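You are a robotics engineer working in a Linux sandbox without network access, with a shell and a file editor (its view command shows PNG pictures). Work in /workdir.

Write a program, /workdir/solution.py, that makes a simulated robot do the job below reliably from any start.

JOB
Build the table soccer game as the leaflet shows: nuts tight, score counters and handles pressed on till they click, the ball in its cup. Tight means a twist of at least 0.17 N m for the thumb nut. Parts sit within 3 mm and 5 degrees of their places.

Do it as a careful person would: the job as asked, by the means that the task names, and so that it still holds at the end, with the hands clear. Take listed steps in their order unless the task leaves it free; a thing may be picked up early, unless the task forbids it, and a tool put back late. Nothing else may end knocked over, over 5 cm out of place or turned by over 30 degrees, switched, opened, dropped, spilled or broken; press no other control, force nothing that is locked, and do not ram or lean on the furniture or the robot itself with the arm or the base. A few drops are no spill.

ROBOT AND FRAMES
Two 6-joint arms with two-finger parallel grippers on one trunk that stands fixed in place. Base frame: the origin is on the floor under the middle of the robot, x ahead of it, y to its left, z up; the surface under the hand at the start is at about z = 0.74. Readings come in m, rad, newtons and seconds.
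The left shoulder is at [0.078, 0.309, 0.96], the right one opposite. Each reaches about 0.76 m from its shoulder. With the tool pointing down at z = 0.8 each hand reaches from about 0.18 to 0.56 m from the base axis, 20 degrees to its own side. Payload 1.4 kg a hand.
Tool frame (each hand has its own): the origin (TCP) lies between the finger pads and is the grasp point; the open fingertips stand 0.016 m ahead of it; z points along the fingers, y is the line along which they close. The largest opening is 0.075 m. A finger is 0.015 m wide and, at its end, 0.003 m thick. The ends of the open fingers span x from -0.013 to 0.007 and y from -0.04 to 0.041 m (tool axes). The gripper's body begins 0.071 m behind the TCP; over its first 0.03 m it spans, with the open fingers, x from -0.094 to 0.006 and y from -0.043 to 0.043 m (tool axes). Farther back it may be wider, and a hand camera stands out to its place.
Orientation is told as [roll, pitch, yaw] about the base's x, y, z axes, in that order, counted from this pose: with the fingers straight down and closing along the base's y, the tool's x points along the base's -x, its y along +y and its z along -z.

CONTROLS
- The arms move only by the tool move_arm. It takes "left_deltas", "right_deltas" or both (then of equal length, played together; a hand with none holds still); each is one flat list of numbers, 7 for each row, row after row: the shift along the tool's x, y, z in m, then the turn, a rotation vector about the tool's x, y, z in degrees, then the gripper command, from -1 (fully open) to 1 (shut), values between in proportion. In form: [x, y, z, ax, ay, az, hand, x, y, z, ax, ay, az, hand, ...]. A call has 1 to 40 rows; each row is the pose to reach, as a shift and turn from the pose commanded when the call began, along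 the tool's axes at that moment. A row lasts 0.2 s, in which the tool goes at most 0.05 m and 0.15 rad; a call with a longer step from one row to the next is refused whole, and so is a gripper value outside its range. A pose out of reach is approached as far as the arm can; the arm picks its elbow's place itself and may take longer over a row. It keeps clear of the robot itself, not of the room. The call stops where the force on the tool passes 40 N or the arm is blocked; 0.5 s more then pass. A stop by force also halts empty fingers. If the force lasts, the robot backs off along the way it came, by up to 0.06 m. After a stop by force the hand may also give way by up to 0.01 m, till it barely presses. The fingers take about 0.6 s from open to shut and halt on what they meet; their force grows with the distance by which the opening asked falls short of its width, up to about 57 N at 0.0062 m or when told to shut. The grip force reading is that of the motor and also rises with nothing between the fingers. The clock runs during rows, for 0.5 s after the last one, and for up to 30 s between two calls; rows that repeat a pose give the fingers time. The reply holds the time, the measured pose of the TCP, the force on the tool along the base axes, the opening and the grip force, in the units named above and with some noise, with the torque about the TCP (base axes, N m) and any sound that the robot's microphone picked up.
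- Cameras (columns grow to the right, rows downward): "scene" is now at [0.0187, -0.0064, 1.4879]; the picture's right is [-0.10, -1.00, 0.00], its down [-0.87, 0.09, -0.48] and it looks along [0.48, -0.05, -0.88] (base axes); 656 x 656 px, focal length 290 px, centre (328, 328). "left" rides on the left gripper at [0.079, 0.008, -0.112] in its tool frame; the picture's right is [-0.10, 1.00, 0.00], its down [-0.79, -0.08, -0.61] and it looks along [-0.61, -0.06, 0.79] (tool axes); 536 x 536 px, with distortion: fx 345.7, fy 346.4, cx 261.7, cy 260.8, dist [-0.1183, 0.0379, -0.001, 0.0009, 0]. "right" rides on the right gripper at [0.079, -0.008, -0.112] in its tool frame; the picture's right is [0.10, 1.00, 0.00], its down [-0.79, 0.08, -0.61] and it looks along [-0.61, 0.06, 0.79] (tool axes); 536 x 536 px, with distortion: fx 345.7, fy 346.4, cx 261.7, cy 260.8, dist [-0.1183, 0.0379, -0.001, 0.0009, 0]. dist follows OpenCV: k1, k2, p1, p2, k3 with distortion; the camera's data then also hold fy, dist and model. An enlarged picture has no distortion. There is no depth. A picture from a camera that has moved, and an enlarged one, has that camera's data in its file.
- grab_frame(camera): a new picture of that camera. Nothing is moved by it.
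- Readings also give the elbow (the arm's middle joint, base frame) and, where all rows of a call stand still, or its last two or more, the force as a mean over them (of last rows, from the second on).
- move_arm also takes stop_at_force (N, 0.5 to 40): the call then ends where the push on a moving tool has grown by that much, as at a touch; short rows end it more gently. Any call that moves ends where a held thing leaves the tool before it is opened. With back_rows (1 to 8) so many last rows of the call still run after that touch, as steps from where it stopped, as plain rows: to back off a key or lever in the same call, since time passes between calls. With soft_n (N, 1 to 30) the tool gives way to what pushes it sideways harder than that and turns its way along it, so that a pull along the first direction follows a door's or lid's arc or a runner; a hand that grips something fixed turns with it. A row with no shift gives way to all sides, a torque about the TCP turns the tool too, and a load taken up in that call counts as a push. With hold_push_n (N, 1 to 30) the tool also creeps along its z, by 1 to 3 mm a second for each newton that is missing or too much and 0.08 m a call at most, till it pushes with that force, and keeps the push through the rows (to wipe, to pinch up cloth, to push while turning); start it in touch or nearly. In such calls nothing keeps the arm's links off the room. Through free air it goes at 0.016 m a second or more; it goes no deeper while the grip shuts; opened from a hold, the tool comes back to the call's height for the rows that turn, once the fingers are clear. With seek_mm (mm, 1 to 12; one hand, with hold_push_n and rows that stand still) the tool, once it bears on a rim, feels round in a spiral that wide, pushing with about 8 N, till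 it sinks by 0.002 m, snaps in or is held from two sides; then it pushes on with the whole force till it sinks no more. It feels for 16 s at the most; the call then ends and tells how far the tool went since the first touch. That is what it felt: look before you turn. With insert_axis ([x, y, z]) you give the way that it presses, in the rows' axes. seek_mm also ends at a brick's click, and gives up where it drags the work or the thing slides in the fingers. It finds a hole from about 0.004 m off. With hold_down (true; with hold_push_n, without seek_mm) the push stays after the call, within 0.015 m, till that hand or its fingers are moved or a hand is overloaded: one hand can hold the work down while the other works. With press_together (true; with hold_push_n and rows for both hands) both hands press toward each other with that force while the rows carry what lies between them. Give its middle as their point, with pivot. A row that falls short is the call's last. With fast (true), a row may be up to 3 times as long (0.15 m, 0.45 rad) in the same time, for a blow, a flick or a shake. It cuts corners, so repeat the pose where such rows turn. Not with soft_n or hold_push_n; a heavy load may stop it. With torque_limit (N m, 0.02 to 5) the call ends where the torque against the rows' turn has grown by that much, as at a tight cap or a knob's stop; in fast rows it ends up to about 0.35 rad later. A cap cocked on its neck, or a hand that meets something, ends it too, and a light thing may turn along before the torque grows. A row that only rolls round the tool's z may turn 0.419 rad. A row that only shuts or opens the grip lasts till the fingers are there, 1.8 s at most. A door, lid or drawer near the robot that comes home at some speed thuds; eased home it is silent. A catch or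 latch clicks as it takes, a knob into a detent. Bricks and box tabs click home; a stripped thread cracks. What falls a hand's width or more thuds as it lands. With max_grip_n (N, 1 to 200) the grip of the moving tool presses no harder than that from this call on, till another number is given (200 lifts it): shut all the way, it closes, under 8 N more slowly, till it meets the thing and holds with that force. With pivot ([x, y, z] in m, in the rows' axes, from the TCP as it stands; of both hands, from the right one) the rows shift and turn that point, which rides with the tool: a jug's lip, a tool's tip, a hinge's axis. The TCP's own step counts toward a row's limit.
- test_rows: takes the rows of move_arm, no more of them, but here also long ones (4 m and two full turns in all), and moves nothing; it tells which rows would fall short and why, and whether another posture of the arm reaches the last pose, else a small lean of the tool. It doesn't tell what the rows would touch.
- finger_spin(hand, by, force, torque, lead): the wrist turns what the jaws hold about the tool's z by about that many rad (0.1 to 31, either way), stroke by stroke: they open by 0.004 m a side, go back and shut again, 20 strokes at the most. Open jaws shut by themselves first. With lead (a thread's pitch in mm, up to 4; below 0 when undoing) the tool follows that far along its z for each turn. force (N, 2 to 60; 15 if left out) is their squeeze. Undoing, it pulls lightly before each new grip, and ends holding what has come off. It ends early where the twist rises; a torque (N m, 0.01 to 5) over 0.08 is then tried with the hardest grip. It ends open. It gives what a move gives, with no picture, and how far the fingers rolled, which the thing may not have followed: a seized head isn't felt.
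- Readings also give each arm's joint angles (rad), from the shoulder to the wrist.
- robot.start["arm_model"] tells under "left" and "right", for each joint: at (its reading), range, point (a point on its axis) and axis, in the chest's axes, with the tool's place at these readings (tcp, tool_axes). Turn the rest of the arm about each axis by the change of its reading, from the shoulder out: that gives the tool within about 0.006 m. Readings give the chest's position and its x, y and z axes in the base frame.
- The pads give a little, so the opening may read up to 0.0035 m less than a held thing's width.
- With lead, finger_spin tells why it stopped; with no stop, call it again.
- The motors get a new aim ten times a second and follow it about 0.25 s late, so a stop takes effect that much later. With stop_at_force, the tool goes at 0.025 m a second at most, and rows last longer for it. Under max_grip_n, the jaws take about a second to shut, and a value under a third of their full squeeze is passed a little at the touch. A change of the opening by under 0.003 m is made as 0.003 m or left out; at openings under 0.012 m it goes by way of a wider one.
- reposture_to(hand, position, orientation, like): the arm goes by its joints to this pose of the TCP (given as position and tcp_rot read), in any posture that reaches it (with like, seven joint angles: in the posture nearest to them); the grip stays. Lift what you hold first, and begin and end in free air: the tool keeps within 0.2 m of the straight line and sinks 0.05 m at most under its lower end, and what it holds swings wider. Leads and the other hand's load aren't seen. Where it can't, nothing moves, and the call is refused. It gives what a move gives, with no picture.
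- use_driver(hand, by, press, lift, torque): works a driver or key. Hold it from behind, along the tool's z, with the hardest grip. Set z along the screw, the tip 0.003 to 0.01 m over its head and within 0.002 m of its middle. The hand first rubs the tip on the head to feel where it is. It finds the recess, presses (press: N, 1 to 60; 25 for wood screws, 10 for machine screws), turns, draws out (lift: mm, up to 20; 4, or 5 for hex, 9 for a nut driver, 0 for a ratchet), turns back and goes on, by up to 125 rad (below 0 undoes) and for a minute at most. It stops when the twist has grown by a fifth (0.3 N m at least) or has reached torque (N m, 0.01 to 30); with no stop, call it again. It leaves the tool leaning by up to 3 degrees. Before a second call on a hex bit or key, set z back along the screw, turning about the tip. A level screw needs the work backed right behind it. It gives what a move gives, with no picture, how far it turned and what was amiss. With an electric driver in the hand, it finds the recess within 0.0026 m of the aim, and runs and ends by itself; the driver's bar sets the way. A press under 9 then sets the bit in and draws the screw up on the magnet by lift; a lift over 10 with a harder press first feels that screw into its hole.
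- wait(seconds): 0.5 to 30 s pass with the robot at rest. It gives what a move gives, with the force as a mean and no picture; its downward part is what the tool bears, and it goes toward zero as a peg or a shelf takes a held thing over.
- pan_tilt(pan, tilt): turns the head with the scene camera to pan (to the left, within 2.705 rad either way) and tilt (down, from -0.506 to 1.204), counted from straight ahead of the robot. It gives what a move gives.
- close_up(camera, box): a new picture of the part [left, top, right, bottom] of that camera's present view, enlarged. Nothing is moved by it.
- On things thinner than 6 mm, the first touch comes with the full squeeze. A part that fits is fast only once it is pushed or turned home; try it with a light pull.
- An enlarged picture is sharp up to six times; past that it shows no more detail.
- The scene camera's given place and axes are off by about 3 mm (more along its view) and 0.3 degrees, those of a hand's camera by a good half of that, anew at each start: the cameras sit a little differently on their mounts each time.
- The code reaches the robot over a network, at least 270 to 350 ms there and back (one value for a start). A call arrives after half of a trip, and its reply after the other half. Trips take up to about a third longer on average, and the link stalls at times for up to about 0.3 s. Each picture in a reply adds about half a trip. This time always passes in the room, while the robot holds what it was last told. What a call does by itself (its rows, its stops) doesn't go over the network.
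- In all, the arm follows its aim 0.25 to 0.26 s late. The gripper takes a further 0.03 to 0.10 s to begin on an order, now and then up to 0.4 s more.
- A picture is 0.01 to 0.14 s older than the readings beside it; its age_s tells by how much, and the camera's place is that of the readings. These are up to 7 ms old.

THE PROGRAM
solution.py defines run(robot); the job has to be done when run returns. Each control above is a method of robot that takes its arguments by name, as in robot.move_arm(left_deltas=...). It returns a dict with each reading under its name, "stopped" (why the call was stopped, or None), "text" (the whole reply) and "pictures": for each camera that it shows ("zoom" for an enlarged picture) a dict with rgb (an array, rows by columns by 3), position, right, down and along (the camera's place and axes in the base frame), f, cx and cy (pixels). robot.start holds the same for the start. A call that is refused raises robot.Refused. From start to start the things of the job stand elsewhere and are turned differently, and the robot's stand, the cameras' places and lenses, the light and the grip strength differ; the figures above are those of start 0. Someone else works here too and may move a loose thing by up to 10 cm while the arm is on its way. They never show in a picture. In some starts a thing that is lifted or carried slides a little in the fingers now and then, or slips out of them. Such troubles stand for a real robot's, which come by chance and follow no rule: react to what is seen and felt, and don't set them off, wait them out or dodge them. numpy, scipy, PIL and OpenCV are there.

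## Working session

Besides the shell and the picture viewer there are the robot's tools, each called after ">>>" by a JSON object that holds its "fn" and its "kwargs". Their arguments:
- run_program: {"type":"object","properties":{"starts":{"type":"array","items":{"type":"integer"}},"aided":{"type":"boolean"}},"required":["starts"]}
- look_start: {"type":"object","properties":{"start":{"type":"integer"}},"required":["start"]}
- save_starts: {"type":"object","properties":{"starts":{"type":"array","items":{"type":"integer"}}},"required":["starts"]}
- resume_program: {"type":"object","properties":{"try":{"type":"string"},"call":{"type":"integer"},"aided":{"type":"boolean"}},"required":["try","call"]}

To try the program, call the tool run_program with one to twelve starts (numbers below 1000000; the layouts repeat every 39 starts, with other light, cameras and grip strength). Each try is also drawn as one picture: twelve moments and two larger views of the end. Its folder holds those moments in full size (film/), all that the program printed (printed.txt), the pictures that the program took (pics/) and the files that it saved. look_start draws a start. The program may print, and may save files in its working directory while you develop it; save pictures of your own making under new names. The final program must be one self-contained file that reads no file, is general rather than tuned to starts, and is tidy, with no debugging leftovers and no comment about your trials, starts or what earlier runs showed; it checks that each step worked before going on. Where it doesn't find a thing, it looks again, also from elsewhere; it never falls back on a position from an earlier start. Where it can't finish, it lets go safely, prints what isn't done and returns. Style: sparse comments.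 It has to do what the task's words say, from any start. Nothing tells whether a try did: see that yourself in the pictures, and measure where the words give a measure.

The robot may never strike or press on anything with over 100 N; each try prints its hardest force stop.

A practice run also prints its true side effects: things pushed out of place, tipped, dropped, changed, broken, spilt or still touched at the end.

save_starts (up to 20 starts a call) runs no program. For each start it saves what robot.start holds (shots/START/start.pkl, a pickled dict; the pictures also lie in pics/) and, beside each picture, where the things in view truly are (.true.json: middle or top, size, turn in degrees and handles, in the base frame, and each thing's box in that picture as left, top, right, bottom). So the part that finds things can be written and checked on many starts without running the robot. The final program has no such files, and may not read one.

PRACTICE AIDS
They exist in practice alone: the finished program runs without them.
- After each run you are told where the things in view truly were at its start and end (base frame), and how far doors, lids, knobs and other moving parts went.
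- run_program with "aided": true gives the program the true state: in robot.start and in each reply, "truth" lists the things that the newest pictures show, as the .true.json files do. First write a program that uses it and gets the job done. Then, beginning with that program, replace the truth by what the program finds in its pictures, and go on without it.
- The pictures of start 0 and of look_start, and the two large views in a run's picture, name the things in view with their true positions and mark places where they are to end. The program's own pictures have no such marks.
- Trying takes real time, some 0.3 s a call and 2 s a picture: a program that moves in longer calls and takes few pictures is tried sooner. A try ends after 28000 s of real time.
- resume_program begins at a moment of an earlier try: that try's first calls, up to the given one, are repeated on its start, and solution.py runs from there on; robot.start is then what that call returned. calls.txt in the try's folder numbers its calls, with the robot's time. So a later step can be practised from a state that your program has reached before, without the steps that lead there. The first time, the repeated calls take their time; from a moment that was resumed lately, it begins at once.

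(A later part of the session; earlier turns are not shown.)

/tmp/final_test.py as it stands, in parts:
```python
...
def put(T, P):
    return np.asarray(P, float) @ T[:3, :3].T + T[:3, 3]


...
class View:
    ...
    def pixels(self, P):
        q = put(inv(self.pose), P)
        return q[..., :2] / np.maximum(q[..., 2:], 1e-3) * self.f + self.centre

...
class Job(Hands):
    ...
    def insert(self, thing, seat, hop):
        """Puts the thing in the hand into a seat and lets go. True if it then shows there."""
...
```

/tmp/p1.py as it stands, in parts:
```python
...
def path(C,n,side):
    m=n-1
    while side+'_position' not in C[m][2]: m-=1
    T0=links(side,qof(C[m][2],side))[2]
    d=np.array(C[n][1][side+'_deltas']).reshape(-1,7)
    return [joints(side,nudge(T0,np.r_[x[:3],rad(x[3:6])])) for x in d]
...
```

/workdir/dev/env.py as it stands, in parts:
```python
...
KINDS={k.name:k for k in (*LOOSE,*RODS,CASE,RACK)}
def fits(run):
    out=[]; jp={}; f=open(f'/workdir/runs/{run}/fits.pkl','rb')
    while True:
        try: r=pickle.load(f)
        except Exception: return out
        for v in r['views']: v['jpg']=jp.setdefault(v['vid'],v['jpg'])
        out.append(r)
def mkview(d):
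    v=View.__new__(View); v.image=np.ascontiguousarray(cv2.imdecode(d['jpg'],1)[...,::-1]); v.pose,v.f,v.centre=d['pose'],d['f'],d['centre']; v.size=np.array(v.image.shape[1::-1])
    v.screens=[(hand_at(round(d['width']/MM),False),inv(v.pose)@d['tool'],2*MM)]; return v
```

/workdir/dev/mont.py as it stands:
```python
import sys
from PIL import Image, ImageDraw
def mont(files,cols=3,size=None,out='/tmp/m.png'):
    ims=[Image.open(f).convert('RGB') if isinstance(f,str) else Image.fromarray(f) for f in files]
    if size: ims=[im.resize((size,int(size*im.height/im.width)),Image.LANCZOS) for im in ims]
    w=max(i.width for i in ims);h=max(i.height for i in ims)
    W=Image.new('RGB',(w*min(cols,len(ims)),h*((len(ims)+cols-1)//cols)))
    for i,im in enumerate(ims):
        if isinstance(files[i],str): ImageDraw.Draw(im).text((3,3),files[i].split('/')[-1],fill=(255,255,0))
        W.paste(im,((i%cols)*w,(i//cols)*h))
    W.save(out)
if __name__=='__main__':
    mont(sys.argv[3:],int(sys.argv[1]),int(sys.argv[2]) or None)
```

```bash
cd /workdir; cat src/h_scene.py
```

```text
# ---------------------------------------------------------------- the scene

CRUISE = 0.11
PARK = {"left": frame((0.28, 0.42, 0.97), DOWN), "right": frame((0.28, -0.42, 0.97), DOWN)}
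REACH = np.minimum(*(norm(CELLS - base[:2], axis=2) for base in BASE.values()))
CRAMPED = CELLS[..., 0] < 0.2
BLOCK = Body([box(-150, 150, -95, 95, -1, 58)], step=100)


def cells(P):
    return tuple(np.moveaxis(np.clip(np.rint((P[..., :2] - CORNER) / CELL).astype(int), 0, np.array(GRID) - 1), -1, 0))


def footprint(bodies):
    mask = np.zeros(GRID, np.uint8)
    for body, T, *_ in bodies:
        cv2.fillConvexPoly(mask, cv2.convexHull(np.int32((put(T, body.corners)[:, 1::-1] - CORNER[::-1]) / CELL + 0.5)), 1)
    return mask > 0


def distance_from(mask):
    return cv2.distanceTransform(np.uint8(~mask), cv2.DIST_L2, 5) * CELL


class Thing:
    """A body whose pose is kept relative to what carries it: a hand, another thing or nothing."""

    def __init__(self, kind, pose, base=None):
        self.kind, self.body = kind, kind.body
        self.move(pose, base)
        self.gripped = self.rested = None
        self.faced, self.fast, self.stuck, self.doubts = kind not in (GOAL, HANDLE), False, False, 0

    def move(self, pose, base=None):
        self.base, self.local = base, pose if base is None else inv(base.pose) @ pose

    @property
    def pose(self):
        return self.local if self.base is None else self.base.pose @ self.local

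    def buried(self):
        """Whether its pose cannot be true, as it would lie within what carries it."""
        return self.base is not None and self.base.body.distance(put(self.local, self.body.p)).min() < -0.004

    def box(self, margin=0.0):
        return put(self.pose, list(itertools.product(*zip(self.body.low - margin, self.body.high + margin))))


class Room:
    """What a hand or a part could run into, and the hand poses at which something went amiss."""

    def __init__(self, things, heights, misses):
        self.things, self.heights, self.misses = [(t.body, inv(t.pose), t.box(0.02)) for t in things], heights, misses
        self.points = np.concatenate([put(t.pose, t.body.p) for t in things])

    def missed(self, W):
        return sum(norm(W[:3, 3] - M[:3, 3]) < 0.025 and norm(W[:3, :3] - M[:3, :3]) < 0.4 for M in self.misses)

    def around(self, body, T):
        """The clearance of a body, up to 0.02 m, from all but the table."""
        P = put(T, np.r_[body.p, body.corners])
        tall = self.heights[cells(P)]
        least = np.min(P[:, 2] - TABLE - tall, initial=0.02, where=tall > 0)
        for other, back, bounds in self.things:
            near = P[np.all((P > bounds.min(0)) & (P < bounds.max(0)), 1)]
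            if len(near):
                least = min(least, other.distance(put(back, near)).min())
        near = put(inv(T), self.points[self.points[:, 2] > P[:, 2].min() - 0.01])
        near = near[np.all((near > body.low - 0.02) & (near < body.high + 0.02), 1)]
        return min(least, body.distance(near).min()) if len(near) else least

    def over(self, body, T):
        """The clearance of a body that is lifted from here."""
        return min(self.around(body, shifted(T, Z * rise)) for rise in (0.02, 0.04, 0.06))


class Scene:
    """What is known of the table, and the ways to move over it and learn more."""

    def __init__(self, robot):
        self.arms = self.left, self.right = Arm(robot, "left"), Arm(robot, "right")
        self.calibration = Calibration(self.arms)
        self.things, self.album, self.misses, self.ghosts = [], [], [], []
        self.table = CELLS[..., 0] > 0.15
        self.heights = np.float32((CELLS[..., 0] > 0.7) | (CELLS[..., 1] > 0.52)) * 0.22

    def other(self, arm):
        return self.right if arm is self.left else self.left

    def bodies(self, *but):
        return [(thing.body, thing.pose, 2 * MM) for thing in self.things if thing not in but]

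    def room(self, *but):
        return Room([thing for thing in self.things if thing not in but], self.heights, self.misses)

    def look(self, arm, points=None):
        picture = arm.snap(points)
        screens = [(hand_at(round(arm.width / MM), False), arm.pose, 2 * MM), *self.other(arm).bulk()]
        view = View(picture, arm.pose @ arm.eye, screens, self.bodies(), self.table, arm.shade)
        view.arm, view.q, arm.shade = arm, arm.q, view.shade
        return view

    def headroom(self, T, points, skyline=None):
        """How far these points of the tool stay above a skyline, or above the cruising height and all that is tall."""
        P = put(T, points)
        least = np.maximum(CRUISE, self.heights[cells(P)] + 0.02) if skyline is None else skyline[cells(P)]
        return (P[:, 2] - TABLE - least).min()

    def skyline(self, load):
        """The heights at which a load is carried: clear of all things, yet low, so that a slip does little harm."""
        slopes = [thing.box()[:, 2].max() - TABLE - np.maximum(distance_from(footprint([(thing.body, thing.pose)])) - 0.02, 0)
                  for thing in self.things if thing is not load]
        return np.max([self.heights + 0.008, *slopes], 0) + 0.022

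    def load(self, arm):
        """What a hand should be holding, if anything."""
        return next((thing for thing in self.things if thing.base is arm), None)

    def travel(self, arm, T, rest=2, alone=True):
        """Up, across and down to a pose; if alone, with the other arm out of the way."""
        def raised(T):
            for _ in range(2):
                T = arm.lifted(T, max(extra - self.headroom(T, points, skyline), 0))
            return T

        if alone:
            self.park(self.other(arm))
        load, points, skyline, pace = self.load(arm), np.r_[arm.hand.corners, arm.hand.p[::3]], None, 1.0
        if load:
            points, skyline = np.r_[points, put(load.local, load.body.p[::3])], self.skyline(load)
            pace = 0.35 if load.kind is BALL else 0.75
        for extra in (0, 0.04):
            if not arm.exact:
                arm.glide(raised(arm.pose))
                arm.anchor()
            A, A2, B2 = arm.pose, raised(arm.pose), raised(T)
            poses = np.array([raised(arm.pose_at(q)) for q in np.linspace(*map(arm.reading_for, (A2, B2)), 18)])
            heights = poses[:, 2, 3]
            dips = np.minimum(np.maximum.accumulate(heights), np.maximum.accumulate(heights[::-1])[::-1]) - heights
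            path = arm.paced([arm.reading_for(arm.lifted(*lift)) for lift in zip(poses, dips)], pace)
            if norm(gap(A, A2)) > 0.003:
                path = arm.paced(arm.shaft(A, A2), pace) + path
            if norm(gap(T, B2)) > 0.003:
                path += arm.paced(arm.shaft(T, B2)[::-1], pace)
            if arm.follow(path, rest=rest):
                return
            if load and not arm.holding():
                raise Trouble(f"the {load.kind.name} was dropped")
        raise Trouble("a move was cut short")

    def visit(self, arm, T):
        """Takes an empty hand toward a viewpoint, and looks from where it has got to."""
        arm.opening = OPEN
        with contextlib.suppress(Trouble):
            self.travel(arm, T)
        return self.look(arm)

    def park(self, arm):
        if norm(gap(arm.pose, PARK[arm.side])[:3]) > 0.05:
            self.travel(arm, PARK[arm.side], 0, False)

    def nearest(self, point):
        return sorted(self.arms, key=lambda arm: norm(BASE[arm.side] - point) + 0.2 * norm(arm.pose[:3, 3] - point))

    def overlook(self, point, distance, count=1, arms=None, slants=(0, 15, 30, 45, 55)):
        """Takes an empty hand to look at a point, from so many sides."""
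        views = []
        for farther, arm in itertools.product((1, 1.4, 2), arms or self.nearest(point)):
            for T in arm.viewpoints(point, distance * farther, slants):
                apart = all(norm((T @ arm.eye - view.pose)[:3, 3]) > 0.4 * distance for view in views)
                if len(views) < count and apart and self.headroom(T, hand_at(75).corners) > -0.015:
                    views.append(self.visit(arm, T))
            if views:
                return views
        raise Trouble("a place cannot be looked at")

    # ------------------------------------------------------------ the first survey

    def discover(self, arm, kind, places):
        """Looks for a landmark from here, and then over each of these places."""
        for place in [None, *places]:
            view = self.overlook(np.array([*place, TABLE]), 0.36, 1, [arm], (15, 30))[0] if place else self.look(arm)
            self.album.append(view)
            found = find_landmark(view, kind)
            if found.score > 0.6 and found.count > 250:
                thing = Thing(kind, found.pose)
                thing.mark = self.calibration.landmark(found.pose)
                self.things.append(thing)
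                self.sighted(view, found, thing)
                return thing
        raise Trouble(f"the {kind.name} was not found")

    def sighted(self, view, found, landmark):
        self.calibration.add(view, found, landmark.mark)
        for thing in self.things:
            thing.move(self.calibration.pose(thing.mark))
        for view in self.album:
            view.pose = view.arm.pose_at(view.q) @ view.arm.eye

    def calibrate(self, arm, count):
        """Looks at the landmarks from the postures that tell most about the arm's errors."""
        calibration, done = self.calibration, []
        for _ in range(count):
            offers = []
            for thing, (distance, x) in itertools.product(self.things, ((0.25, -0.08), (0.3, 0.04), (0.38, 0), (0.45, 0))):
                for T in arm.viewpoints(thing.pose[:3, 3] + [x, 0, 0.03], distance, (0, 20, 40, 55), range(-180, 180, 30)):
                    q = arm.reading_for(T)
                    if self.headroom(T, arm.hand.corners) > 0.03 and all(np.abs(q - p).max() > 0.35 for p in done):
                        A, noise = calibration.linear(arm, q, thing.pose, thing.mark)
                        news = np.linalg.solve(noise + loose(0.3, 0.1), A @ calibration.spread @ A.T)
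                        offers.append((np.linalg.slogdet(np.eye(6) + news)[1] - 0.6 * np.abs(q - arm.q).max(), T, thing))
            if not offers:
                return
            _, T, thing = max(offers, key=lambda offer: offer[0])
            done.append(arm.reading_for(T))
            view = self.visit(arm, T)
            self.album.append(view)
            found = fit([view], thing.body, thing.pose, calibration.doubt(view, thing.pose, thing.mark))
            if found.score < 0.62:
                found = max(found, find_landmark(view, thing.kind), key=lambda f: f.score)
            if found.score > 0.6 and found.count > 150:
                self.sighted(view, found, thing)

    def sweep(self, arm, wanted, most, before=(), distance=0.31):
        """Yields views that between them cover the wanted cells, as far as this arm can see them."""
        def covered(eye):
            q = put(inv(eye), P)
            far, (x, y) = norm(q, axis=1), q[:, :2].T / np.abs(q[:, 2])
            shown = (q[:, 2] > 0) & (np.abs(x) < 0.7) & (y > -0.72) & (y < -0.08) & (far < 0.47) & (eye[2, 3] - TABLE > 0.62 * far)
            q = put(back, P[shown])
            shown[shown] = BLOCK.inside(q) | ~BLOCK.hides(q, put(back, eye[:3, 3]), 0)
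            return shown

        P, back = GROUND[::8, ::8][wanted[::8, ::8]], inv(self.case.pose)
        enough = min(12, 0.15 * len(P))
        for view in before:
            P = P[~covered(view.pose)]
        targets = np.unique(np.round(P / 0.1), axis=0) * [0.1, 0.1, 0] + Z * TABLE
        T = np.array([T for p in targets for T in arm.viewpoints(p, distance, (5, 25, 40), range(-180, 180, 45))
                      if self.headroom(T, arm.hand.corners) > 0.01])
        covers = np.array([covered(t @ arm.eye) for t in T])
        for _ in range(most if len(T) else 0):
            best = np.argmax(covers.sum(1) / (1.5 + np.abs(joints(arm.side, T) - arm.q).max(1)))
            if covers[best].sum() <= enough:
                return
            covers = covers[:, ~covers[best]]
            yield self.visit(arm, T[best])

    def survey(self):
        wanted = self.table & (REACH < 0.76) & (np.abs(CELLS[..., 1]) < 0.62)
        self.park(self.left)
        self.case = self.discover(self.right, CASE, [(0.45, -0.15), (0.45, -0.35), (0.45, 0)])
        self.calibrate(self.right, 7)
        self.album += self.sweep(self.right, wanted & (CELLS[..., 1] < 0), 8, self.album)
        self.park(self.right)
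        rack = self.discover(self.left, FULL_RACK, [(0.42, 0.42), (0.58, 0.42), (0.45, 0.2)])
        self.calibrate(self.left, 9)
        self.album += self.sweep(self.left, wanted, 8, self.album)
        self.rack = Thing(RACK, rack.pose)
        self.things = [self.case, self.rack]
        self.things += [Thing(kind, rack.pose @ frame(np.array([x, 0, 45]) * MM), self.rack) for kind, x in zip(RODS, RACKED)]
        chart = Chart(self.album, self.bodies())
        self.map_table(chart)
        self.collect(chart)
        self.map_heights(chart)

    def map_table(self, chart):
        """Finds the table's near right corner: the right angle that takes in the most bare wood and the least else."""
        gain = np.where(footprint(self.bodies()), 0, chart.layer() - 0.4)[:240, :420]
        best = -np.inf
        for yaw in rad(np.arange(-10, 10, 0.25)):
            turned = np.int32((CELLS @ turn(Z * yaw)[:2, :2] - CORNER) / CELL + 100.5)
            sums = np.zeros(np.add(GRID, 200))
            np.add.at(sums, tuple(turned[:240, :420].reshape(-1, 2).T), gain.ravel())
            sums = sums[::-1, ::-1].cumsum(0).cumsum(1)[::-1, ::-1]
            if sums.max() > best:
                best, self.table = sums.max(), np.all(turned >= np.unravel_index(sums.argmax(), sums.shape), 2)

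    def map_heights(self, chart):
        """Carves the space over unexplained cells wherever a view looked through it at the bare table."""
        x, y = np.moveaxis(CELLS, -1, 0)
        margins = (x > 0.64) & (y > -0.45) | (x > 0.28) & (y > self.rack.pose[1, 3])
        solid = margins & (chart.layer() < 0.4) & (distance_from(footprint(self.bodies())) > 0.03)
        through = [cv2.erode(np.uint8(view.bare & free), np.ones((5, 5))) for view, free in zip(chart.views, chart.free)]
        heights = np.zeros(GRID, np.float32)
        for level in np.arange(0.02, 0.25, 0.02):
            for view, mask in zip(chart.views, through):
                if view.pose[2, 3] > TABLE + level + 0.03:
                    ahead = (GROUND + Z * level - view.pose[:3, 3]) @ view.pose[:3, 2] > 0.03
                    solid &= ~(ahead & (view.from_above(mask, level) > 0.9))
            heights[cv2.morphologyEx(np.uint8(solid), cv2.MORPH_OPEN, np.ones((5, 5))) > 0] = level + 0.02
        self.heights = cv2.dilate(heights, np.ones((7, 7)))

    def candidates(self, chart, kind, count, barred, rests=None, floors=(0.0,)):
        """Things of a kind that a chart may show, each with its worth from 0 to 1."""
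        offers, base = [], chart.base
        allowed = (distance_from(footprint([(base.body, base.pose)]) if base else self.table) < 0.01) & ~barred
        for floor in floors:
            spots = [spot for spot in chart.spot(kind, rests, 0.15 if kind is GOAL else 0.4, 200, floor) if allowed[cells(spot[1][:3, 3])]]
            spots = spots[:count * (1 + (kind is GOAL))]
            if kind is GOAL and rests is None:
                spots += [(likeness, frame(T[:3, 3], HALF["z"] @ T[:3, :3])) for likeness, T in spots if abs(T[2, 0]) > 0.7]
            for likeness, T in spots:
                found, overlap = chart.examine(kind, T, base is not None and floor > 0.02)
                thing = Thing(kind, found.pose if base else kind.settled(found.pose), base)
                if found.score > (0.45 if base else 0.3) and overlap > 0.43 and not thing.buried():
                    offers.append(((0.6 if kind is GOAL else likeness) * found.score * overlap, thing))
        return offers

    def collect(self, chart):
        """Adds the loose things that the first survey shows."""
        offers = [offer for kind, count in LOOSE.items() for offer in self.candidates(chart, kind, count + 14, REACH > 0.78, [0])]
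        added = []
        for worth, thing in sorted(offers, key=lambda offer: -offer[0]):
            own = footprint([(thing.body, thing.pose)])
            shared = (own & footprint([(t.body, t.pose) for t in added])).sum() / own.sum()
            if worth > 0.12 and shared < 0.25 and sum(t.kind is thing.kind for t in added) < LOOSE[thing.kind]:
                added.append(thing)
                log("found", thing.kind.name, thing.pose[:2, 3] * 1000, round(np.degrees(yaw_of(thing.pose))), round(worth, 2))
        self.things += added
```

```bash
cd /workdir; cat dev/lf.sh; dev/lf.sh 048_start40 990 1135 'fit case' 170 | head -150; cat /tmp/v2.py
```

```text
#!/bin/bash
# lf.sh RUN from to [pattern to drop]: compact log
awk -F'[][ ]' -v a=$2 -v b=$3 '$2>=a && $2<=b' /workdir/runs/$1/log.txt | grep -v "${4:-  fit \|hover\|at grasp\|CHECKP\|laid}" | sed 's/array//g; s/  */ /g; s/\(\.[0-9]\)[0-9]*/\1/g; s/\[ /[/g' | cut -c1-${5:-150}
[996 2141s] case off [-6.8 1.3 0. 0. 0. 0.8]
[996 2141s] route thumb nut 2 hops 6.7 left 54 checks [445. 60.] tilts 35.0 35.0
[999 2150s] fit thumb nut [-0.0 -1.4 -0.0 0.0 0.4 -0. ] 0.8 = 0.7 1 55
[1003 2158s] fit thumb nut [-0.4 3.9 -0.5 0.1 0.0 0. ] 0.8 = 0.6 1 52
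[1003 2158s] hover [-2.6 -3.4 -0.9 -0.0 -0.0 0.1]
[1004 2163s] at grasp [-0.5 0.5 -0.6 0.0 -0.1 0.1]
[1006 2166s] width 23.2 24.6 [-0.5 0.3 -0.1 -0.0 -0.1 -0.0]
[1008 2171s] fit thumb nut [1.1 -1.5 0.1 -0.3 -1.4 0.0] 0.8 = 0.7 1 41
[1009 2174s] laid [1.7 0.2 -0.5 0.1 -0.6 -0.1]
[1012 2178s] route thumb nut 1 hops 2.4 right 50 checks [520.9 -250.0] tilts 0.0 0.0
[1015 2190s] fit thumb nut [-2.4 0.8 0.2 -0.2 0.6 0. ] 0.8 = 0.7 1 53
[1019 2198s] fit thumb nut [-0.1 0.2 0.0 -0.2 0.8 0. ] 0.7 = 0.6 1 50
[1019 2198s] hover [0.0 -0.9 -1.7 0.3 1.2 0.1]
[1020 2203s] at grasp [0.3 -0.2 1.0 0.1 0.1 -0.2]
[1022 2206s] width 23.2 24.6 [1.2 -0.9 0.4 0.3 0.2 -0.1]
[1025 2212s] fit thumb nut [0.4 -0.0 -0.3 -0.3 1.3 -0.0] 0.8 = 0.7 1 47
[1028 2216s] fit thumb nut [0.4 -0.1 -0.3 -0.5 1.5 -0.0] 0.8 = 0.6 1 43
[1028 2216s] peck 0 sunk -4.5 track [-0.2 0.3 0.6 ] off [2.1 -0.2 10.5 0.1 -0.3 -0.7]
[1031 2221s] fit thumb nut [0.4 -0.0 -0.3 -0.3 1.5 -0.0] 0.7 = 0.5 1 38
[1031 2221s] peck 0 sunk -3.3 track [0.0 -0.2 0.9] off [-0.7 0.6 9.2 -0.0 -0.4 0.1]
[1034 2227s] fit thumb nut [0.4 -0.0 -0.3 -0.3 2.3 0.0] 0.7 = 0.5 1 36
[1034 2227s] peck 7 sunk 1.7 track [0.3 0.4 -2.3] off [-0.6 -0.0 4.2 0.4 0.6 0.1]
[1037 2232s] fit thumb nut [0.4 -0.0 -0.4 -0.3 2.1 -0.0] 0.7 = 0.5 1 39
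[1037 2232s] peck 7 sunk -3.9 track [1.2 0.4 2.9] off [-2.6 3.1 9.8 0.6 -0.3 0.2]
[1040 2238s] fit thumb nut [0.4 -0.0 -0.3 -0.3 2.5 0.0] 0.7 = 0.5 1 38
[1040 2238s] peck 7 sunk 0.9 track [-0.3 0.2 -1.0] off [-1.0 0.0 5.0 0.0 0.1 0.3]
[1043 2244s] fit thumb nut [0.4 -0.1 -0.3 -0.6 2.5 -0.1] 0.8 = 0.7 1 47
[1043 2244s] peck 7 sunk -4.6 track [1.7 -2.0 4.3] off [2.0 3.4 10.7 0.3 -0.7 -0.0]
[1046 2249s] fit thumb nut [0.4 -0.0 -0.3 -0.6 2.7 -0.0] 0.7 = 0.5 1 38
[1046 2249s] peck 7 sunk 0.2 track [0.8 -0.1 -0.0] off [-1.4 0. 5.7 0.4 -0.2 0.3]
[1049 2255s] fit thumb nut [0.3 -0.0 -0.3 -0.6 3.0 -0.0] 0.7 = 0.6 1 40
[1049 2255s] peck 7 sunk -5.0 track [0.8 -0.7 4.6] off [-0.8 3.4 10.9 0.7 -0.2 -0.0]
[1052 2261s] fit thumb nut [0.4 -0.0 -0.2 -0.7 2.8 -0.0] 0.7 = 0.6 1 39
[1052 2261s] peck 7 sunk 1.4 track [0.5 1.7 0.1] off [-1.2 0.1 4.5 0.3 0.2 0.3]
[1055 2266s] fit thumb nut [0.4 -0.0 -0.2 -0.8 3.4 -0.1] 0.8 = 0.6 1 44
[1055 2266s] peck 7 sunk 2.0 track [-0.6 -0.9 -1.5] off [-1.1 0.0 3.9 0.3 0.3 0.1]
[1058 2272s] fit thumb nut [0.4 -0.0 -0.3 -0.7 3.2 -0.1] 0.7 = 0.6 1 41
[1058 2272s] peck 7 sunk -4.8 track [-0.6 -0.1 2.9] off [-1.3 3.3 10.7 0.9 -0.7 0.2]
[1061 2278s] fit thumb nut [0.4 -0.0 -0.2 -0.8 3.2 -0.1] 0.8 = 0.6 1 42
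[1061 2278s] peck 7 sunk -3.6 track [0.3 -1.6 4.7] off [1.8 -1.8 9.6 0.5 -0.5 0.1]
[1064 2283s] fit thumb nut [0.4 -0.0 -0.3 -0.7 3.1 -0.1] 0.7 = 0.5 1 36
[1064 2283s] peck 7 sunk -3.4 track [-0.7 -0.3 2.6] off [-2.4 1.0 9.3 0.3 -0.8 -0.1]
[1067 2289s] fit thumb nut [0.4 -0.0 -0.3 -0.7 3.1 -0.0] 0.8 = 0.6 1 43
[1067 2289s] peck 7 sunk -5.1 track [-0.2 0.6 4.5] off [1.2 0.2 11.1 0.5 -0.4 0.1]
[1070 2294s] fit thumb nut [0.4 -0.0 -0.2 -0.8 3.1 -0.1] 0.8 = 0.6 1 42
[1070 2294s] peck 7 sunk 1.1 track [1.7 -0.2 0.4] off [-1.5 0.0 4.8 0.4 -0.0 -0.0]
[1073 2300s] fit thumb nut [0.4 -0.0 -0.3 -0.9 3.2 -0.1] 0.8 = 0.6 1 45
[1073 2300s] peck 7 sunk -4.8 track [0.2 -0.7 4.0] off [0.1 3.4 10.8 0.4 -0.4 -0.0]
[1076 2305s] TROUBLE it did not go in
[1080 2320s] STOPPED move_arm stopped in row 15 (right hand): the held thing left the tool; the commanded pose is now the measured one
[1082 2322s] TROUBLE the thumb nut was dropped
[1090 2333s] offer thumb nut [556.8 -337.2 746. ] 0 0.4 0.4 False
[1090 2333s] found thumb nut [556.8 -337.2 746. ] 0 0.4
[1092 2337s] route thumb nut 1 hops 2.2 right 100 checks [515.3 -253.3] tilts 0.0 0.0
[1094 2342s] fit thumb nut [0.1 1.1 -0.0 -0.5 0.0 0. ] 0.8 = 0.7 1 54
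[1098 2350s] fit thumb nut [-0.0 3.3 -0.3 -0.8 0.1 0. ] 0.8 = 0.6 1 55
[1098 2350s] hover [-4.3 -0.9 -0.1 0.3 1.0 -0.0]
[1100 2354s] fit thumb nut [0.0 0.0 0.0 -0.4 0.1 0. ] 0.8 = 0.6 1 56
[1100 2354s] hover [1.2 -0.9 0.0 0.2 0.5 -0.3]
[1101 2360s] at grasp [0.5 1.2 -1.7 -0.3 -0.0 0.0]
[1102 2362s] at grasp again [-0.1 -1.8 2.5 0.3 -0.0 -0.3]
[1104 2364s] width 23.8 24.6 [-0.7 -1.4 2.5 0.2 -0.0 -0.3]
[1107 2368s] fit thumb nut [-0.2 -1.4 0.5 -1.7 0.5 0.3] 0.8 = 0.6 1 48
[1110 2373s] fit thumb nut [-0.1 -1.3 0.6 -1.5 0.4 0.1] 0.8 = 0.6 1 45
[1110 2373s] peck 0 sunk -4.3 track [-0.0 -0.3 1.1 ] off [-0.1 0.1 10.3 0.0 -0.4 -0.1]
[1113 2379s] fit thumb nut [-0.2 -1.3 0.6 -1.3 0.4 0.0] 0.7 = 0.5 1 38
[1113 2379s] peck 7 sunk -0.0 track [-0.6 -0.0 -0.4] off [0.0 1.0 6.0 0.1 -0.1 0.0]
[1116 2384s] fit thumb nut [-0.1 -1.3 0.6 -1.6 0.4 0.1] 0.7 = 0.6 1 42
[1116 2384s] peck 7 sunk -0.4 track [0.9 -0.5 0.8] off [1.0 -0.5 6.4 0.0 0.1 -0.1]
[1119 2390s] fit thumb nut [-0.2 -1.3 0.6 -1.6 0.4 0.1] 0.7 = 0.5 1 40
[1119 2390s] peck 7 sunk 7.2 track [-0.6 -0.2 -6.4] off [-0.3 0.2 -1.1 0.1 0.0 0.0]
[1119 2390s] slide -1.2 [-0.3 0.2 -1.1 0.1 0.0 0.0]
[1124 2396s] fit thumb nut [-0.1 1.4 -2.7 -2.3 0.1 2.8] 0.8 = 0.7 1 50
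[1124 2396s] fit thumb nut [-0.3 0.6 -4.4 -3.1 0.0 2.0] 0.8 = 0.7 1 59
[1124 2396s] seated thumb nut [-0.1 1.4 -2.7 -2.3 0.1 2.8] 0.8
[1124 2396s] stroke right 240 0.0
[1131 2418s] try 2 lag 0.3 twist -0.0 width 23.6 57.1 [0.0, -0.0, 0.0]
[1132 2423s] run lag 0.5 width 23.6 17.5 [-0.0, 0.0, 0.0]
import sys; sys.path.insert(0,'/workdir/dev')
from env import *
run=sys.argv[1]; a,b=int(sys.argv[2]),int(sys.argv[3]); kind=sys.argv[4]; F=[r for r in fits(run) if a<=r['n']<=b]; ims=[]
for n in sorted({r['n'] for r in F}):
    rs=[r for r in F if r['n']==n and kind in r['kind']]
    if rs:
        r=max(rs,key=lambda r:r['score']); v=mkview(r['views'][0]); items=[(KINDS[r['kind']].body,r['pose'])]+[(CASE.body,q['pose']) for q in F if q['n']==n and q['kind']=='case' and kind!='case'][-1:]
        im=draw(v,items,1); cv2.putText(im,f"{n} {r['score']:.2f}",(5,30),0,1,(255,255,0),2); ims.append(im)
mont(ims[:int(sys.argv[5])],4,350)
```

```bash
cd /workdir; dev/lf.sh 048_start40 1124 1260 'fit ' 170 | head -60; OMP_NUM_THREADS=1 python3 /tmp/v2.py 048_start40 1107 1200 nut 12
```

```text
[1124 2396s] seated thumb nut [-0.1 1.4 -2.7 -2.3 0.1 2.8] 0.8
[1124 2396s] stroke right 240 0.0
[1131 2418s] try 2 lag 0.3 twist -0.0 width 23.6 57.1 [0.0, -0.0, 0.0]
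[1132 2423s] run lag 0.5 width 23.6 17.5 [-0.0, 0.0, 0.0]
[1136 2426s] stroke 0 miss [0.2 -0.0 -0.0] twist -0.0 slipped 0 height 1.9 score 0.9
[1141 2439s] try 2 lag 0.3 twist -0.0 width 23.6 56.6 [-0.0, -0.0, 0.0]
[1142 2445s] run lag 0.6 width 23.8 18.3 [-0.0, 0.0, 0.0]
[1146 2448s] stroke 1 miss [-0.2 0.7 -1.2] twist -0.0 slipped 0 height 1.7 score 0.9
[1151 2461s] try 2 lag 0.5 twist 0.0 width 23.9 57.0 [-0.0, 0.0, 0.0]
[1152 2466s] run lag 0.9 width 23.9 17.9 [-0.0, 0.0, 0.0]
[1156 2469s] stroke 2 miss [0.2 0.9 1.3] twist 0.0 slipped 0 height 1.6 score 0.8
[1162 2486s] try 2 lag 0.6 twist 0.0 width 23.0 56.9 [0.0, -0.0, 0.0]
[1163 2491s] run lag 0.8 width 23.4 19.3 [-0.0, -0.0, 0.0]
[1167 2494s] stroke 3 miss [1.2 0.1 0.9] twist 0.0 slipped 0 height 1.6 score 0.9
[1173 2511s] try 2 lag 0.4 twist -0.0 width 23.9 57.0 [0.0, 0.0, 0.0]
[1174 2516s] run lag 0.4 width 24.3 18.8 [-0.0, 0.0, 0.0]
[1178 2519s] stroke 4 miss [-0.0 -0.0 -0.6] twist -0.0 slipped 0 height 1.6 score 0.9
[1183 2532s] try 2 lag 0.5 twist 0.0 width 23.2 57.2 [0.0, 0.0, 0.0]
[1184 2538s] run lag 0.7 width 23.4 18.9 [-0.0, -0.0, 0.0]
[1188 2540s] stroke 5 miss [0.3 -0.5 -0.0] twist 0.0 slipped 0 height 1.6 score 0.9
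[1193 2553s] try 2 lag 0.4 twist -0.0 width 23.9 57.2 [-0.0, 0.0, 0.0]
[1194 2559s] run lag 0.9 width 24.1 18.1 [0.0, 0.0, 0.0]
[1198 2561s] stroke 6 miss [-0.7 -0.6 0.0] twist -0.0 slipped 0 height 1.5 score 0.9
[1204 2578s] try 2 lag 0.3 twist -0.0 width 23.2 57.0 [0.0, -0.0, 0.0]
[1205 2583s] run lag 0.9 width 23.4 18.2 [-0.0, 0.0, 0.0]
[1209 2586s] stroke 7 miss [-0.8 0.0 -0.5] twist -0.0 slipped 0 height 1.7 score 0.8
[1214 2599s] try 2 lag 0.5 twist 0.0 width 23.8 57.0 [-0.0, 0.0, 0.0]
[1215 2604s] run lag 0.5 width 23.9 17.8 [-0.0, 0.0, 0.0]
[1219 2607s] stroke 8 miss [0.4 -0.3 0.6] twist 0.0 slipped 0 height 1.4 score 0.9
[1224 2620s] try 2 lag 0.4 twist -0.0 width 23.8 56.8 [0.0, 0.0, 0.0]
[1225 2626s] run lag 0.6 width 23.9 18.4 [-0.0, 0.0, 0.0]
[1229 2628s] stroke 9 miss [-0.1 0.5 -0.2] twist -0.0 slipped 0 height 1.6 score 0.9
[1234 2642s] try 2 lag 0.4 twist -0.0 width 23.2 56.7 [0.0, -0.0, 0.0]
[1235 2647s] run lag 0.6 width 23.4 18.0 [-0.0, 0.0, 0.0]
[1239 2650s] stroke 10 miss [0.9 -0.6 1.0] twist -0.0 slipped 0 height 1.4 score 0.9
[1244 2663s] try 2 lag 0.4 twist -0.0 width 23.9 57.0 [0.0, -0.0, 0.0]
[1245 2668s] run lag 0.6 width 24.3 19.1 [0.0, 0.0, 0.0]
[1249 2671s] stroke 11 miss [0.1 0.6 -0.9 ] twist -0.0 slipped 0 height 1.3 score 0.8
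[1254 2684s] try 2 lag 0.6 twist 0.0 width 23.2 56.9 [-0.0, -0.0, 0.0]
[1255 2690s] run lag 0.5 width 23.4 18.3 [-0.0, -0.0, 0.0]
[1259 2692s] stroke 12 miss [-0.6 0.5 0.1] twist 0.0 slipped 0 height 1.5 score 0.8
```

View /tmp/m.png

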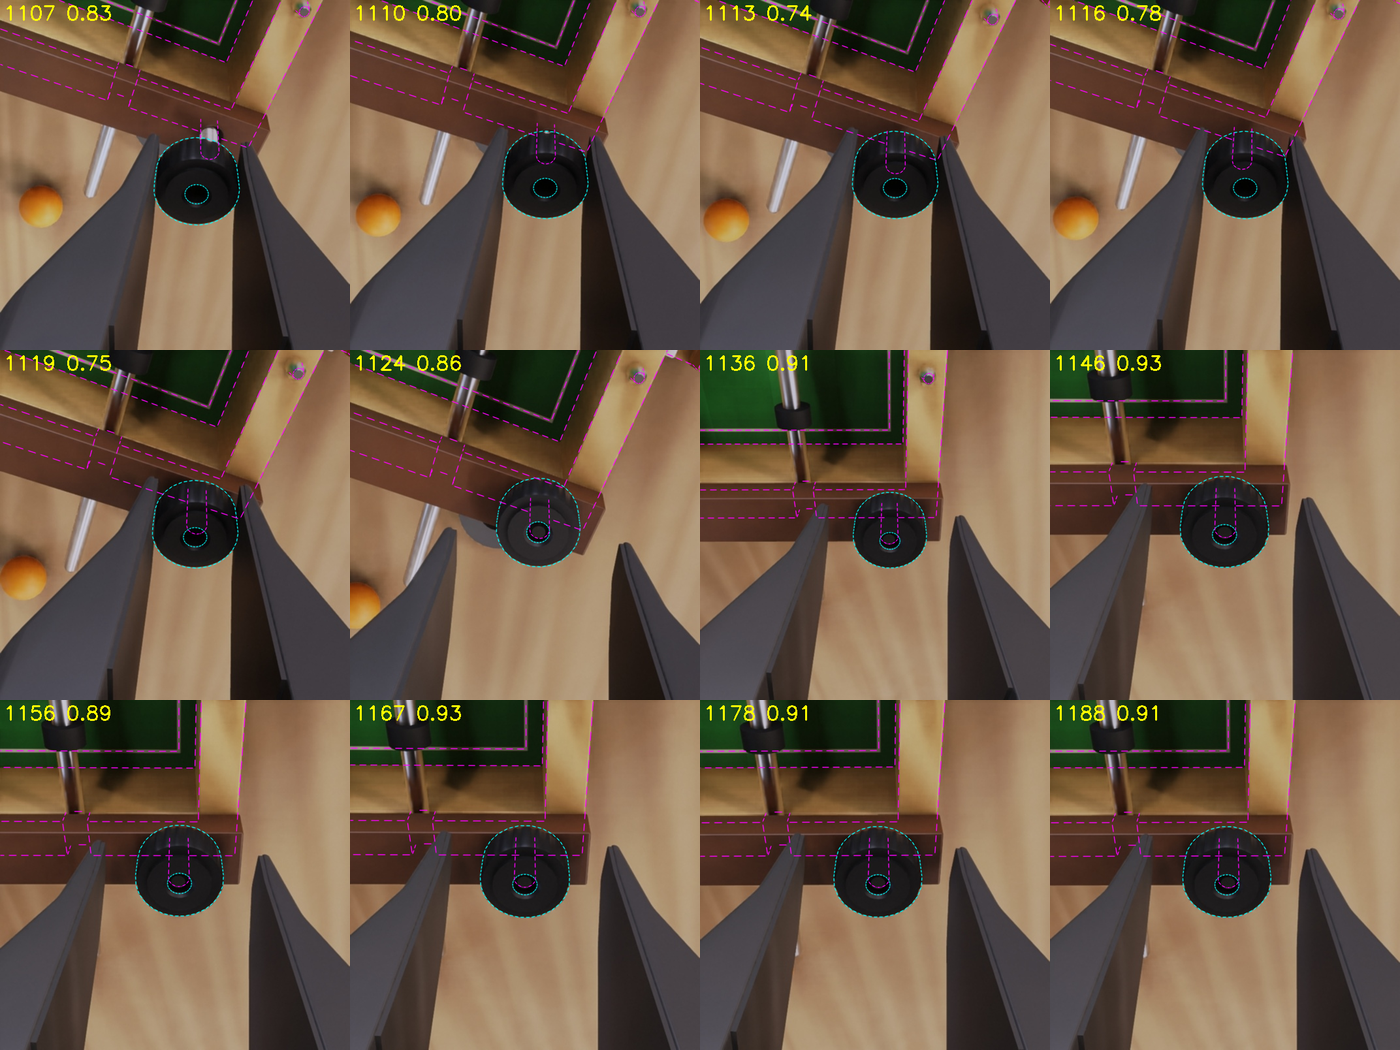

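```bash
cd /workdir; cat > /tmp/v3.py <<'E'
import sys; sys.path.insert(0,'/workdir/dev')
from env import *
run=sys.argv[1]; ns=[int(x) for x in sys.argv[2].split(',')]; kind=sys.argv[3]; g=float(sys.argv[4]) if len(sys.argv)>4 else 0.5
F=fits(run); ims=[]
for n in ns:
    rs=[r for r in F if r['n']==n and kind in r['kind']]
    if rs:
        r=max(rs,key=lambda r:r['score']); v=mkview(r['views'][0])
        uv=v.pixels(put(r['pose'],KINDS[r['kind']].body.corners)); c=uv.mean(0); h=np.ptp(uv,axis=0).max()*0.8
        rgb=np.asarray(r['views'][0]['rgb'] if isinstance(r['views'][0],dict) and 'rgb' in r['views'][0] else v.rgb)
        M=np.array([[175/h,0,175-c[0]*175/h],[0,175/h,175-c[1]*175/h]])
        im=cv2.warpAffine(np.float32(rgb),M,(350,350),flags=cv2.INTER_CUBIC)
        im=np.uint8(255*np.clip(im/255,0,1)**g); cv2.putText(im,f"{n} {r['score']:.2f}",(5,30),0,1,(255,255,0),2); ims.append(im)
mont(ims,4,350)
E
sed -n 1,200p dev/env.py | head -90; OMP_NUM_THREADS=1 python3 /tmp/v3.py 048_start40 1015,1019,1025,1028,1034,1037,1094,1098,1100,1107,1113,1124 nut
```

```text
import sys,glob,json,pickle,os,time
sys.path.insert(0,'/workdir/dev')
from PIL import Image
from mont import mont
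for _f in sorted(glob.glob('/workdir/src/*.py'))+['/workdir/dev/rec.py','/workdir/dev/ck.py']: exec(compile(open(_f).read(),_f,'exec'))
def tape(d):
    out=[]
    for g in sorted(glob.glob(d+'/tape*.pkl')):
        f=open(g,'rb')
        while True:
            try: out.append(pickle.load(f))
            except Exception: break
    for c,p in out[0][2]['pictures'].items():
        if os.path.exists(f'{d}/pics/000_{c}.png'): p['rgb']=np.array(Image.open(f'{d}/pics/000_{c}.png').convert('RGB'))
    pics=iter(sorted((p for p in glob.glob(d+'/pics/*_zoom.png')),key=lambda p:int(os.path.basename(p).split('_')[0])))
    for name,k,r in out:
        if name=='close_up' and isinstance(r,dict): r['pictures']['zoom']['file']=next(pics,None)
    return out
def rgb(p): return dict(p,rgb=np.array(Image.open(p['file']).convert('RGB')))
class End(BaseException): pass
class Replay:
    replay=True
    class Refused(Exception): pass
    def __init__(s,d,stop=None): s.T=tape(d); s.start=s.T[0][2]; s.i=0; s.stop=stop; s.warned=False
    def __getattr__(s,name):
        def call(**k):
            s.i+=1
            if s.i>=len(s.T) or s.i==s.stop: raise End()
            n,k0,r=s.T[s.i]
            if n!=name: print('DIVERGED at',s.i,n,name); raise End()
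            if isinstance(r,str): raise s.Refused(r)
            if n=='close_up': r=dict(r,pictures={'zoom':rgb(r['pictures']['zoom'])})
            return r
        return call
def draw(view,items,k=1):
    im=cv2.resize(view.image,None,fx=k,fy=k,interpolation=cv2.INTER_CUBIC)
    for n,(B,T) in enumerate(items):
        i,_=B.seen(put(inv(T),view.pose[:3,3])); i=i[put(inv(view.pose)@T,B.p[i])[:,2]>0.02]
        a=(view.pixels(put(T,B.p[i]-B.dir[i]*B.length[i,None]*.3))+.5)*k-.5; b=(view.pixels(put(T,B.p[i]+B.dir[i]*B.length[i,None]*.3))+.5)*k-.5
        for p,q in zip(a,b):
            if np.abs(np.r_[p,q]).max()<5000: cv2.line(im,tuple((p*16).astype(int)),tuple((q*16).astype(int)),[(0,255,255),(255,0,255),(255,255,0)][n%3],1,cv2.LINE_AA,4)
    return im
class Fake:
    replay=True
    class Refused(Exception): pass
    def __init__(s,start): s.start=start
def state(f,cls=None):
    cls=cls or globals().get('Job',Scene); return load_state(cls.__new__(cls),Fake(None),f if f[0]=='/' else '/workdir/runs/'+f)
def up(m,k=1.2): return cv2.resize(np.ascontiguousarray(np.uint8(np.clip(m,0,255))[::-1,::-1]),None,fx=k,fy=k)
def topview(S,k=1.2):
    im=np.zeros(GRID+(3,)); im[S.table]=(90,80,60); im[...,0]+=S.heights*650
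    for t in S.things: im[footprint([(t.body,t.pose)])]={CASE:(0,120,0),RACK:(120,90,0),GOAL:(255,255,255),RAIL:(200,0,200),NUT:(0,255,255),HANDLE:(0,0,0),BALL:(255,200,0),RING:(150,150,150)}.get(t.kind,(255,60,60) if 'red' in t.kind.name else (60,60,255))
    return up(im,k)
KINDS={k.name:k for k in (*LOOSE,*RODS,CASE,RACK)}
def fits(run):
    out=[]; jp={}; f=open(f'/workdir/runs/{run}/fits.pkl','rb')
    while True:
        try: r=pickle.load(f)
        except Exception: return out
        for v in r['views']: v['jpg']=jp.setdefault(v['vid'],v['jpg'])
        out.append(r)
def mkview(d):
    v=View.__new__(View); v.image=np.ascontiguousarray(cv2.imdecode(d['jpg'],1)[...,::-1]); v.pose,v.f,v.centre=d['pose'],d['f'],d['centre']; v.size=np.array(v.image.shape[1::-1])
    v.screens=[(hand_at(round(d['width']/MM),False),inv(v.pose)@d['tool'],2*MM)]; return vTraceback (most recent call last):
  File "/tmp/v3.py", line 10, in <module>
    rgb=np.asarray(r['views'][0]['rgb'] if isinstance(r['views'][0],dict) and 'rgb' in r['views'][0] else v.rgb)
                                                                                                          ^^^^^
AttributeError: 'View' object has no attribute 'rgb'
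```

View /tmp/m.png

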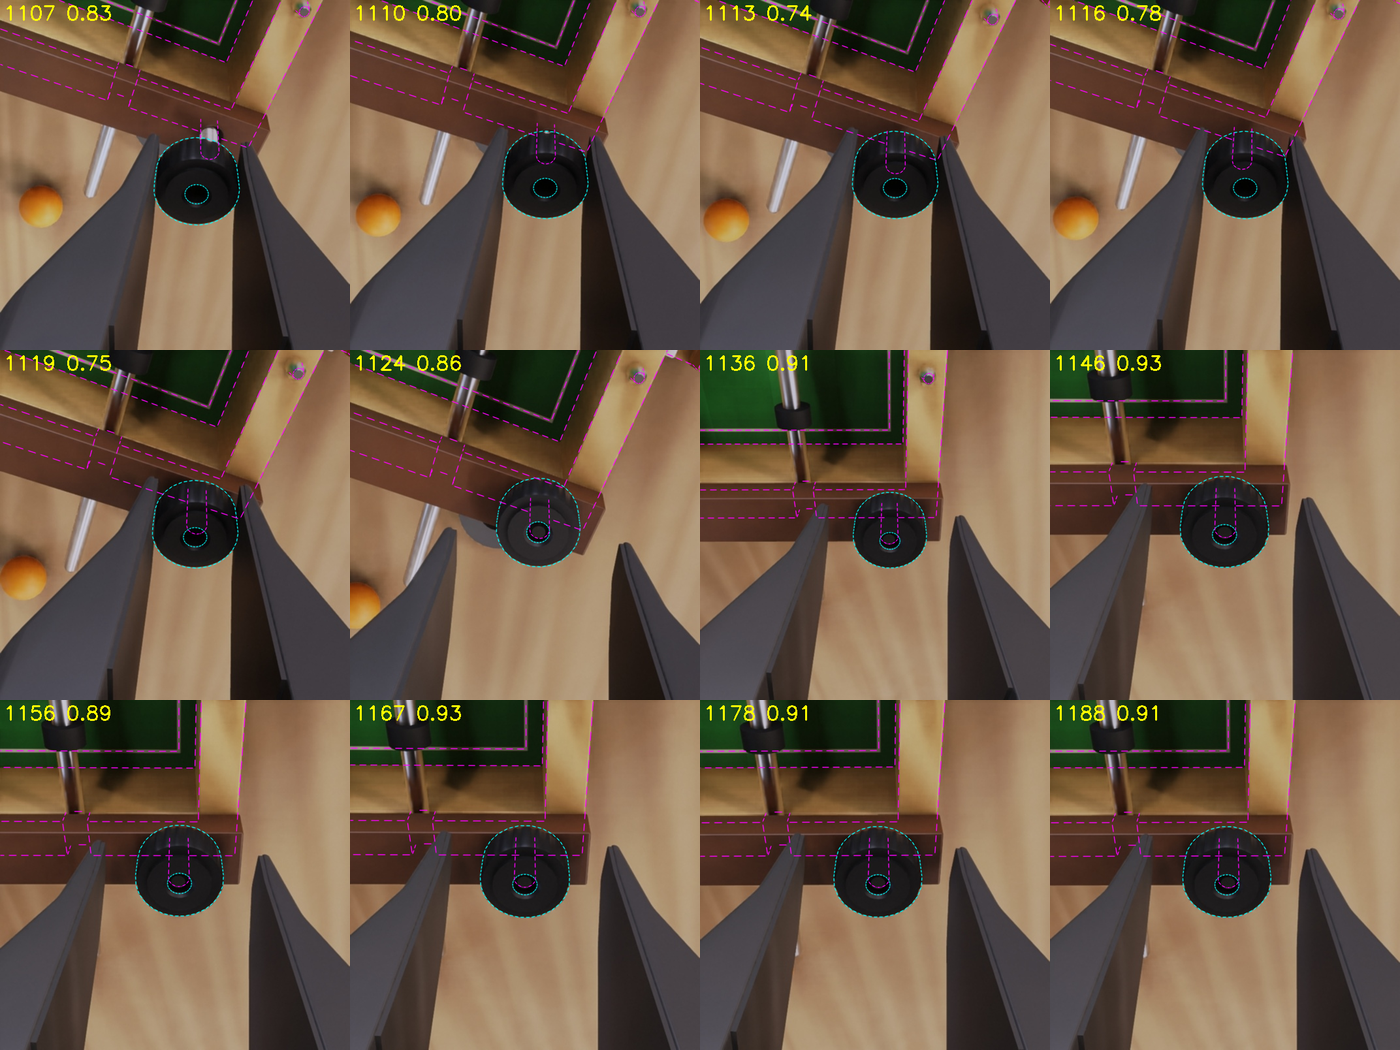

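```bash
cd /workdir; sed -i 's/^        rgb=np.asarray.*/        rgb=v.image/' /tmp/v3.py; OMP_NUM_THREADS=1 python3 /tmp/v3.py 048_start40 1015,1019,1025,1028,1034,1037,1094,1098,1100,1107,1113,1124 nut
```

```text
(no output)
```

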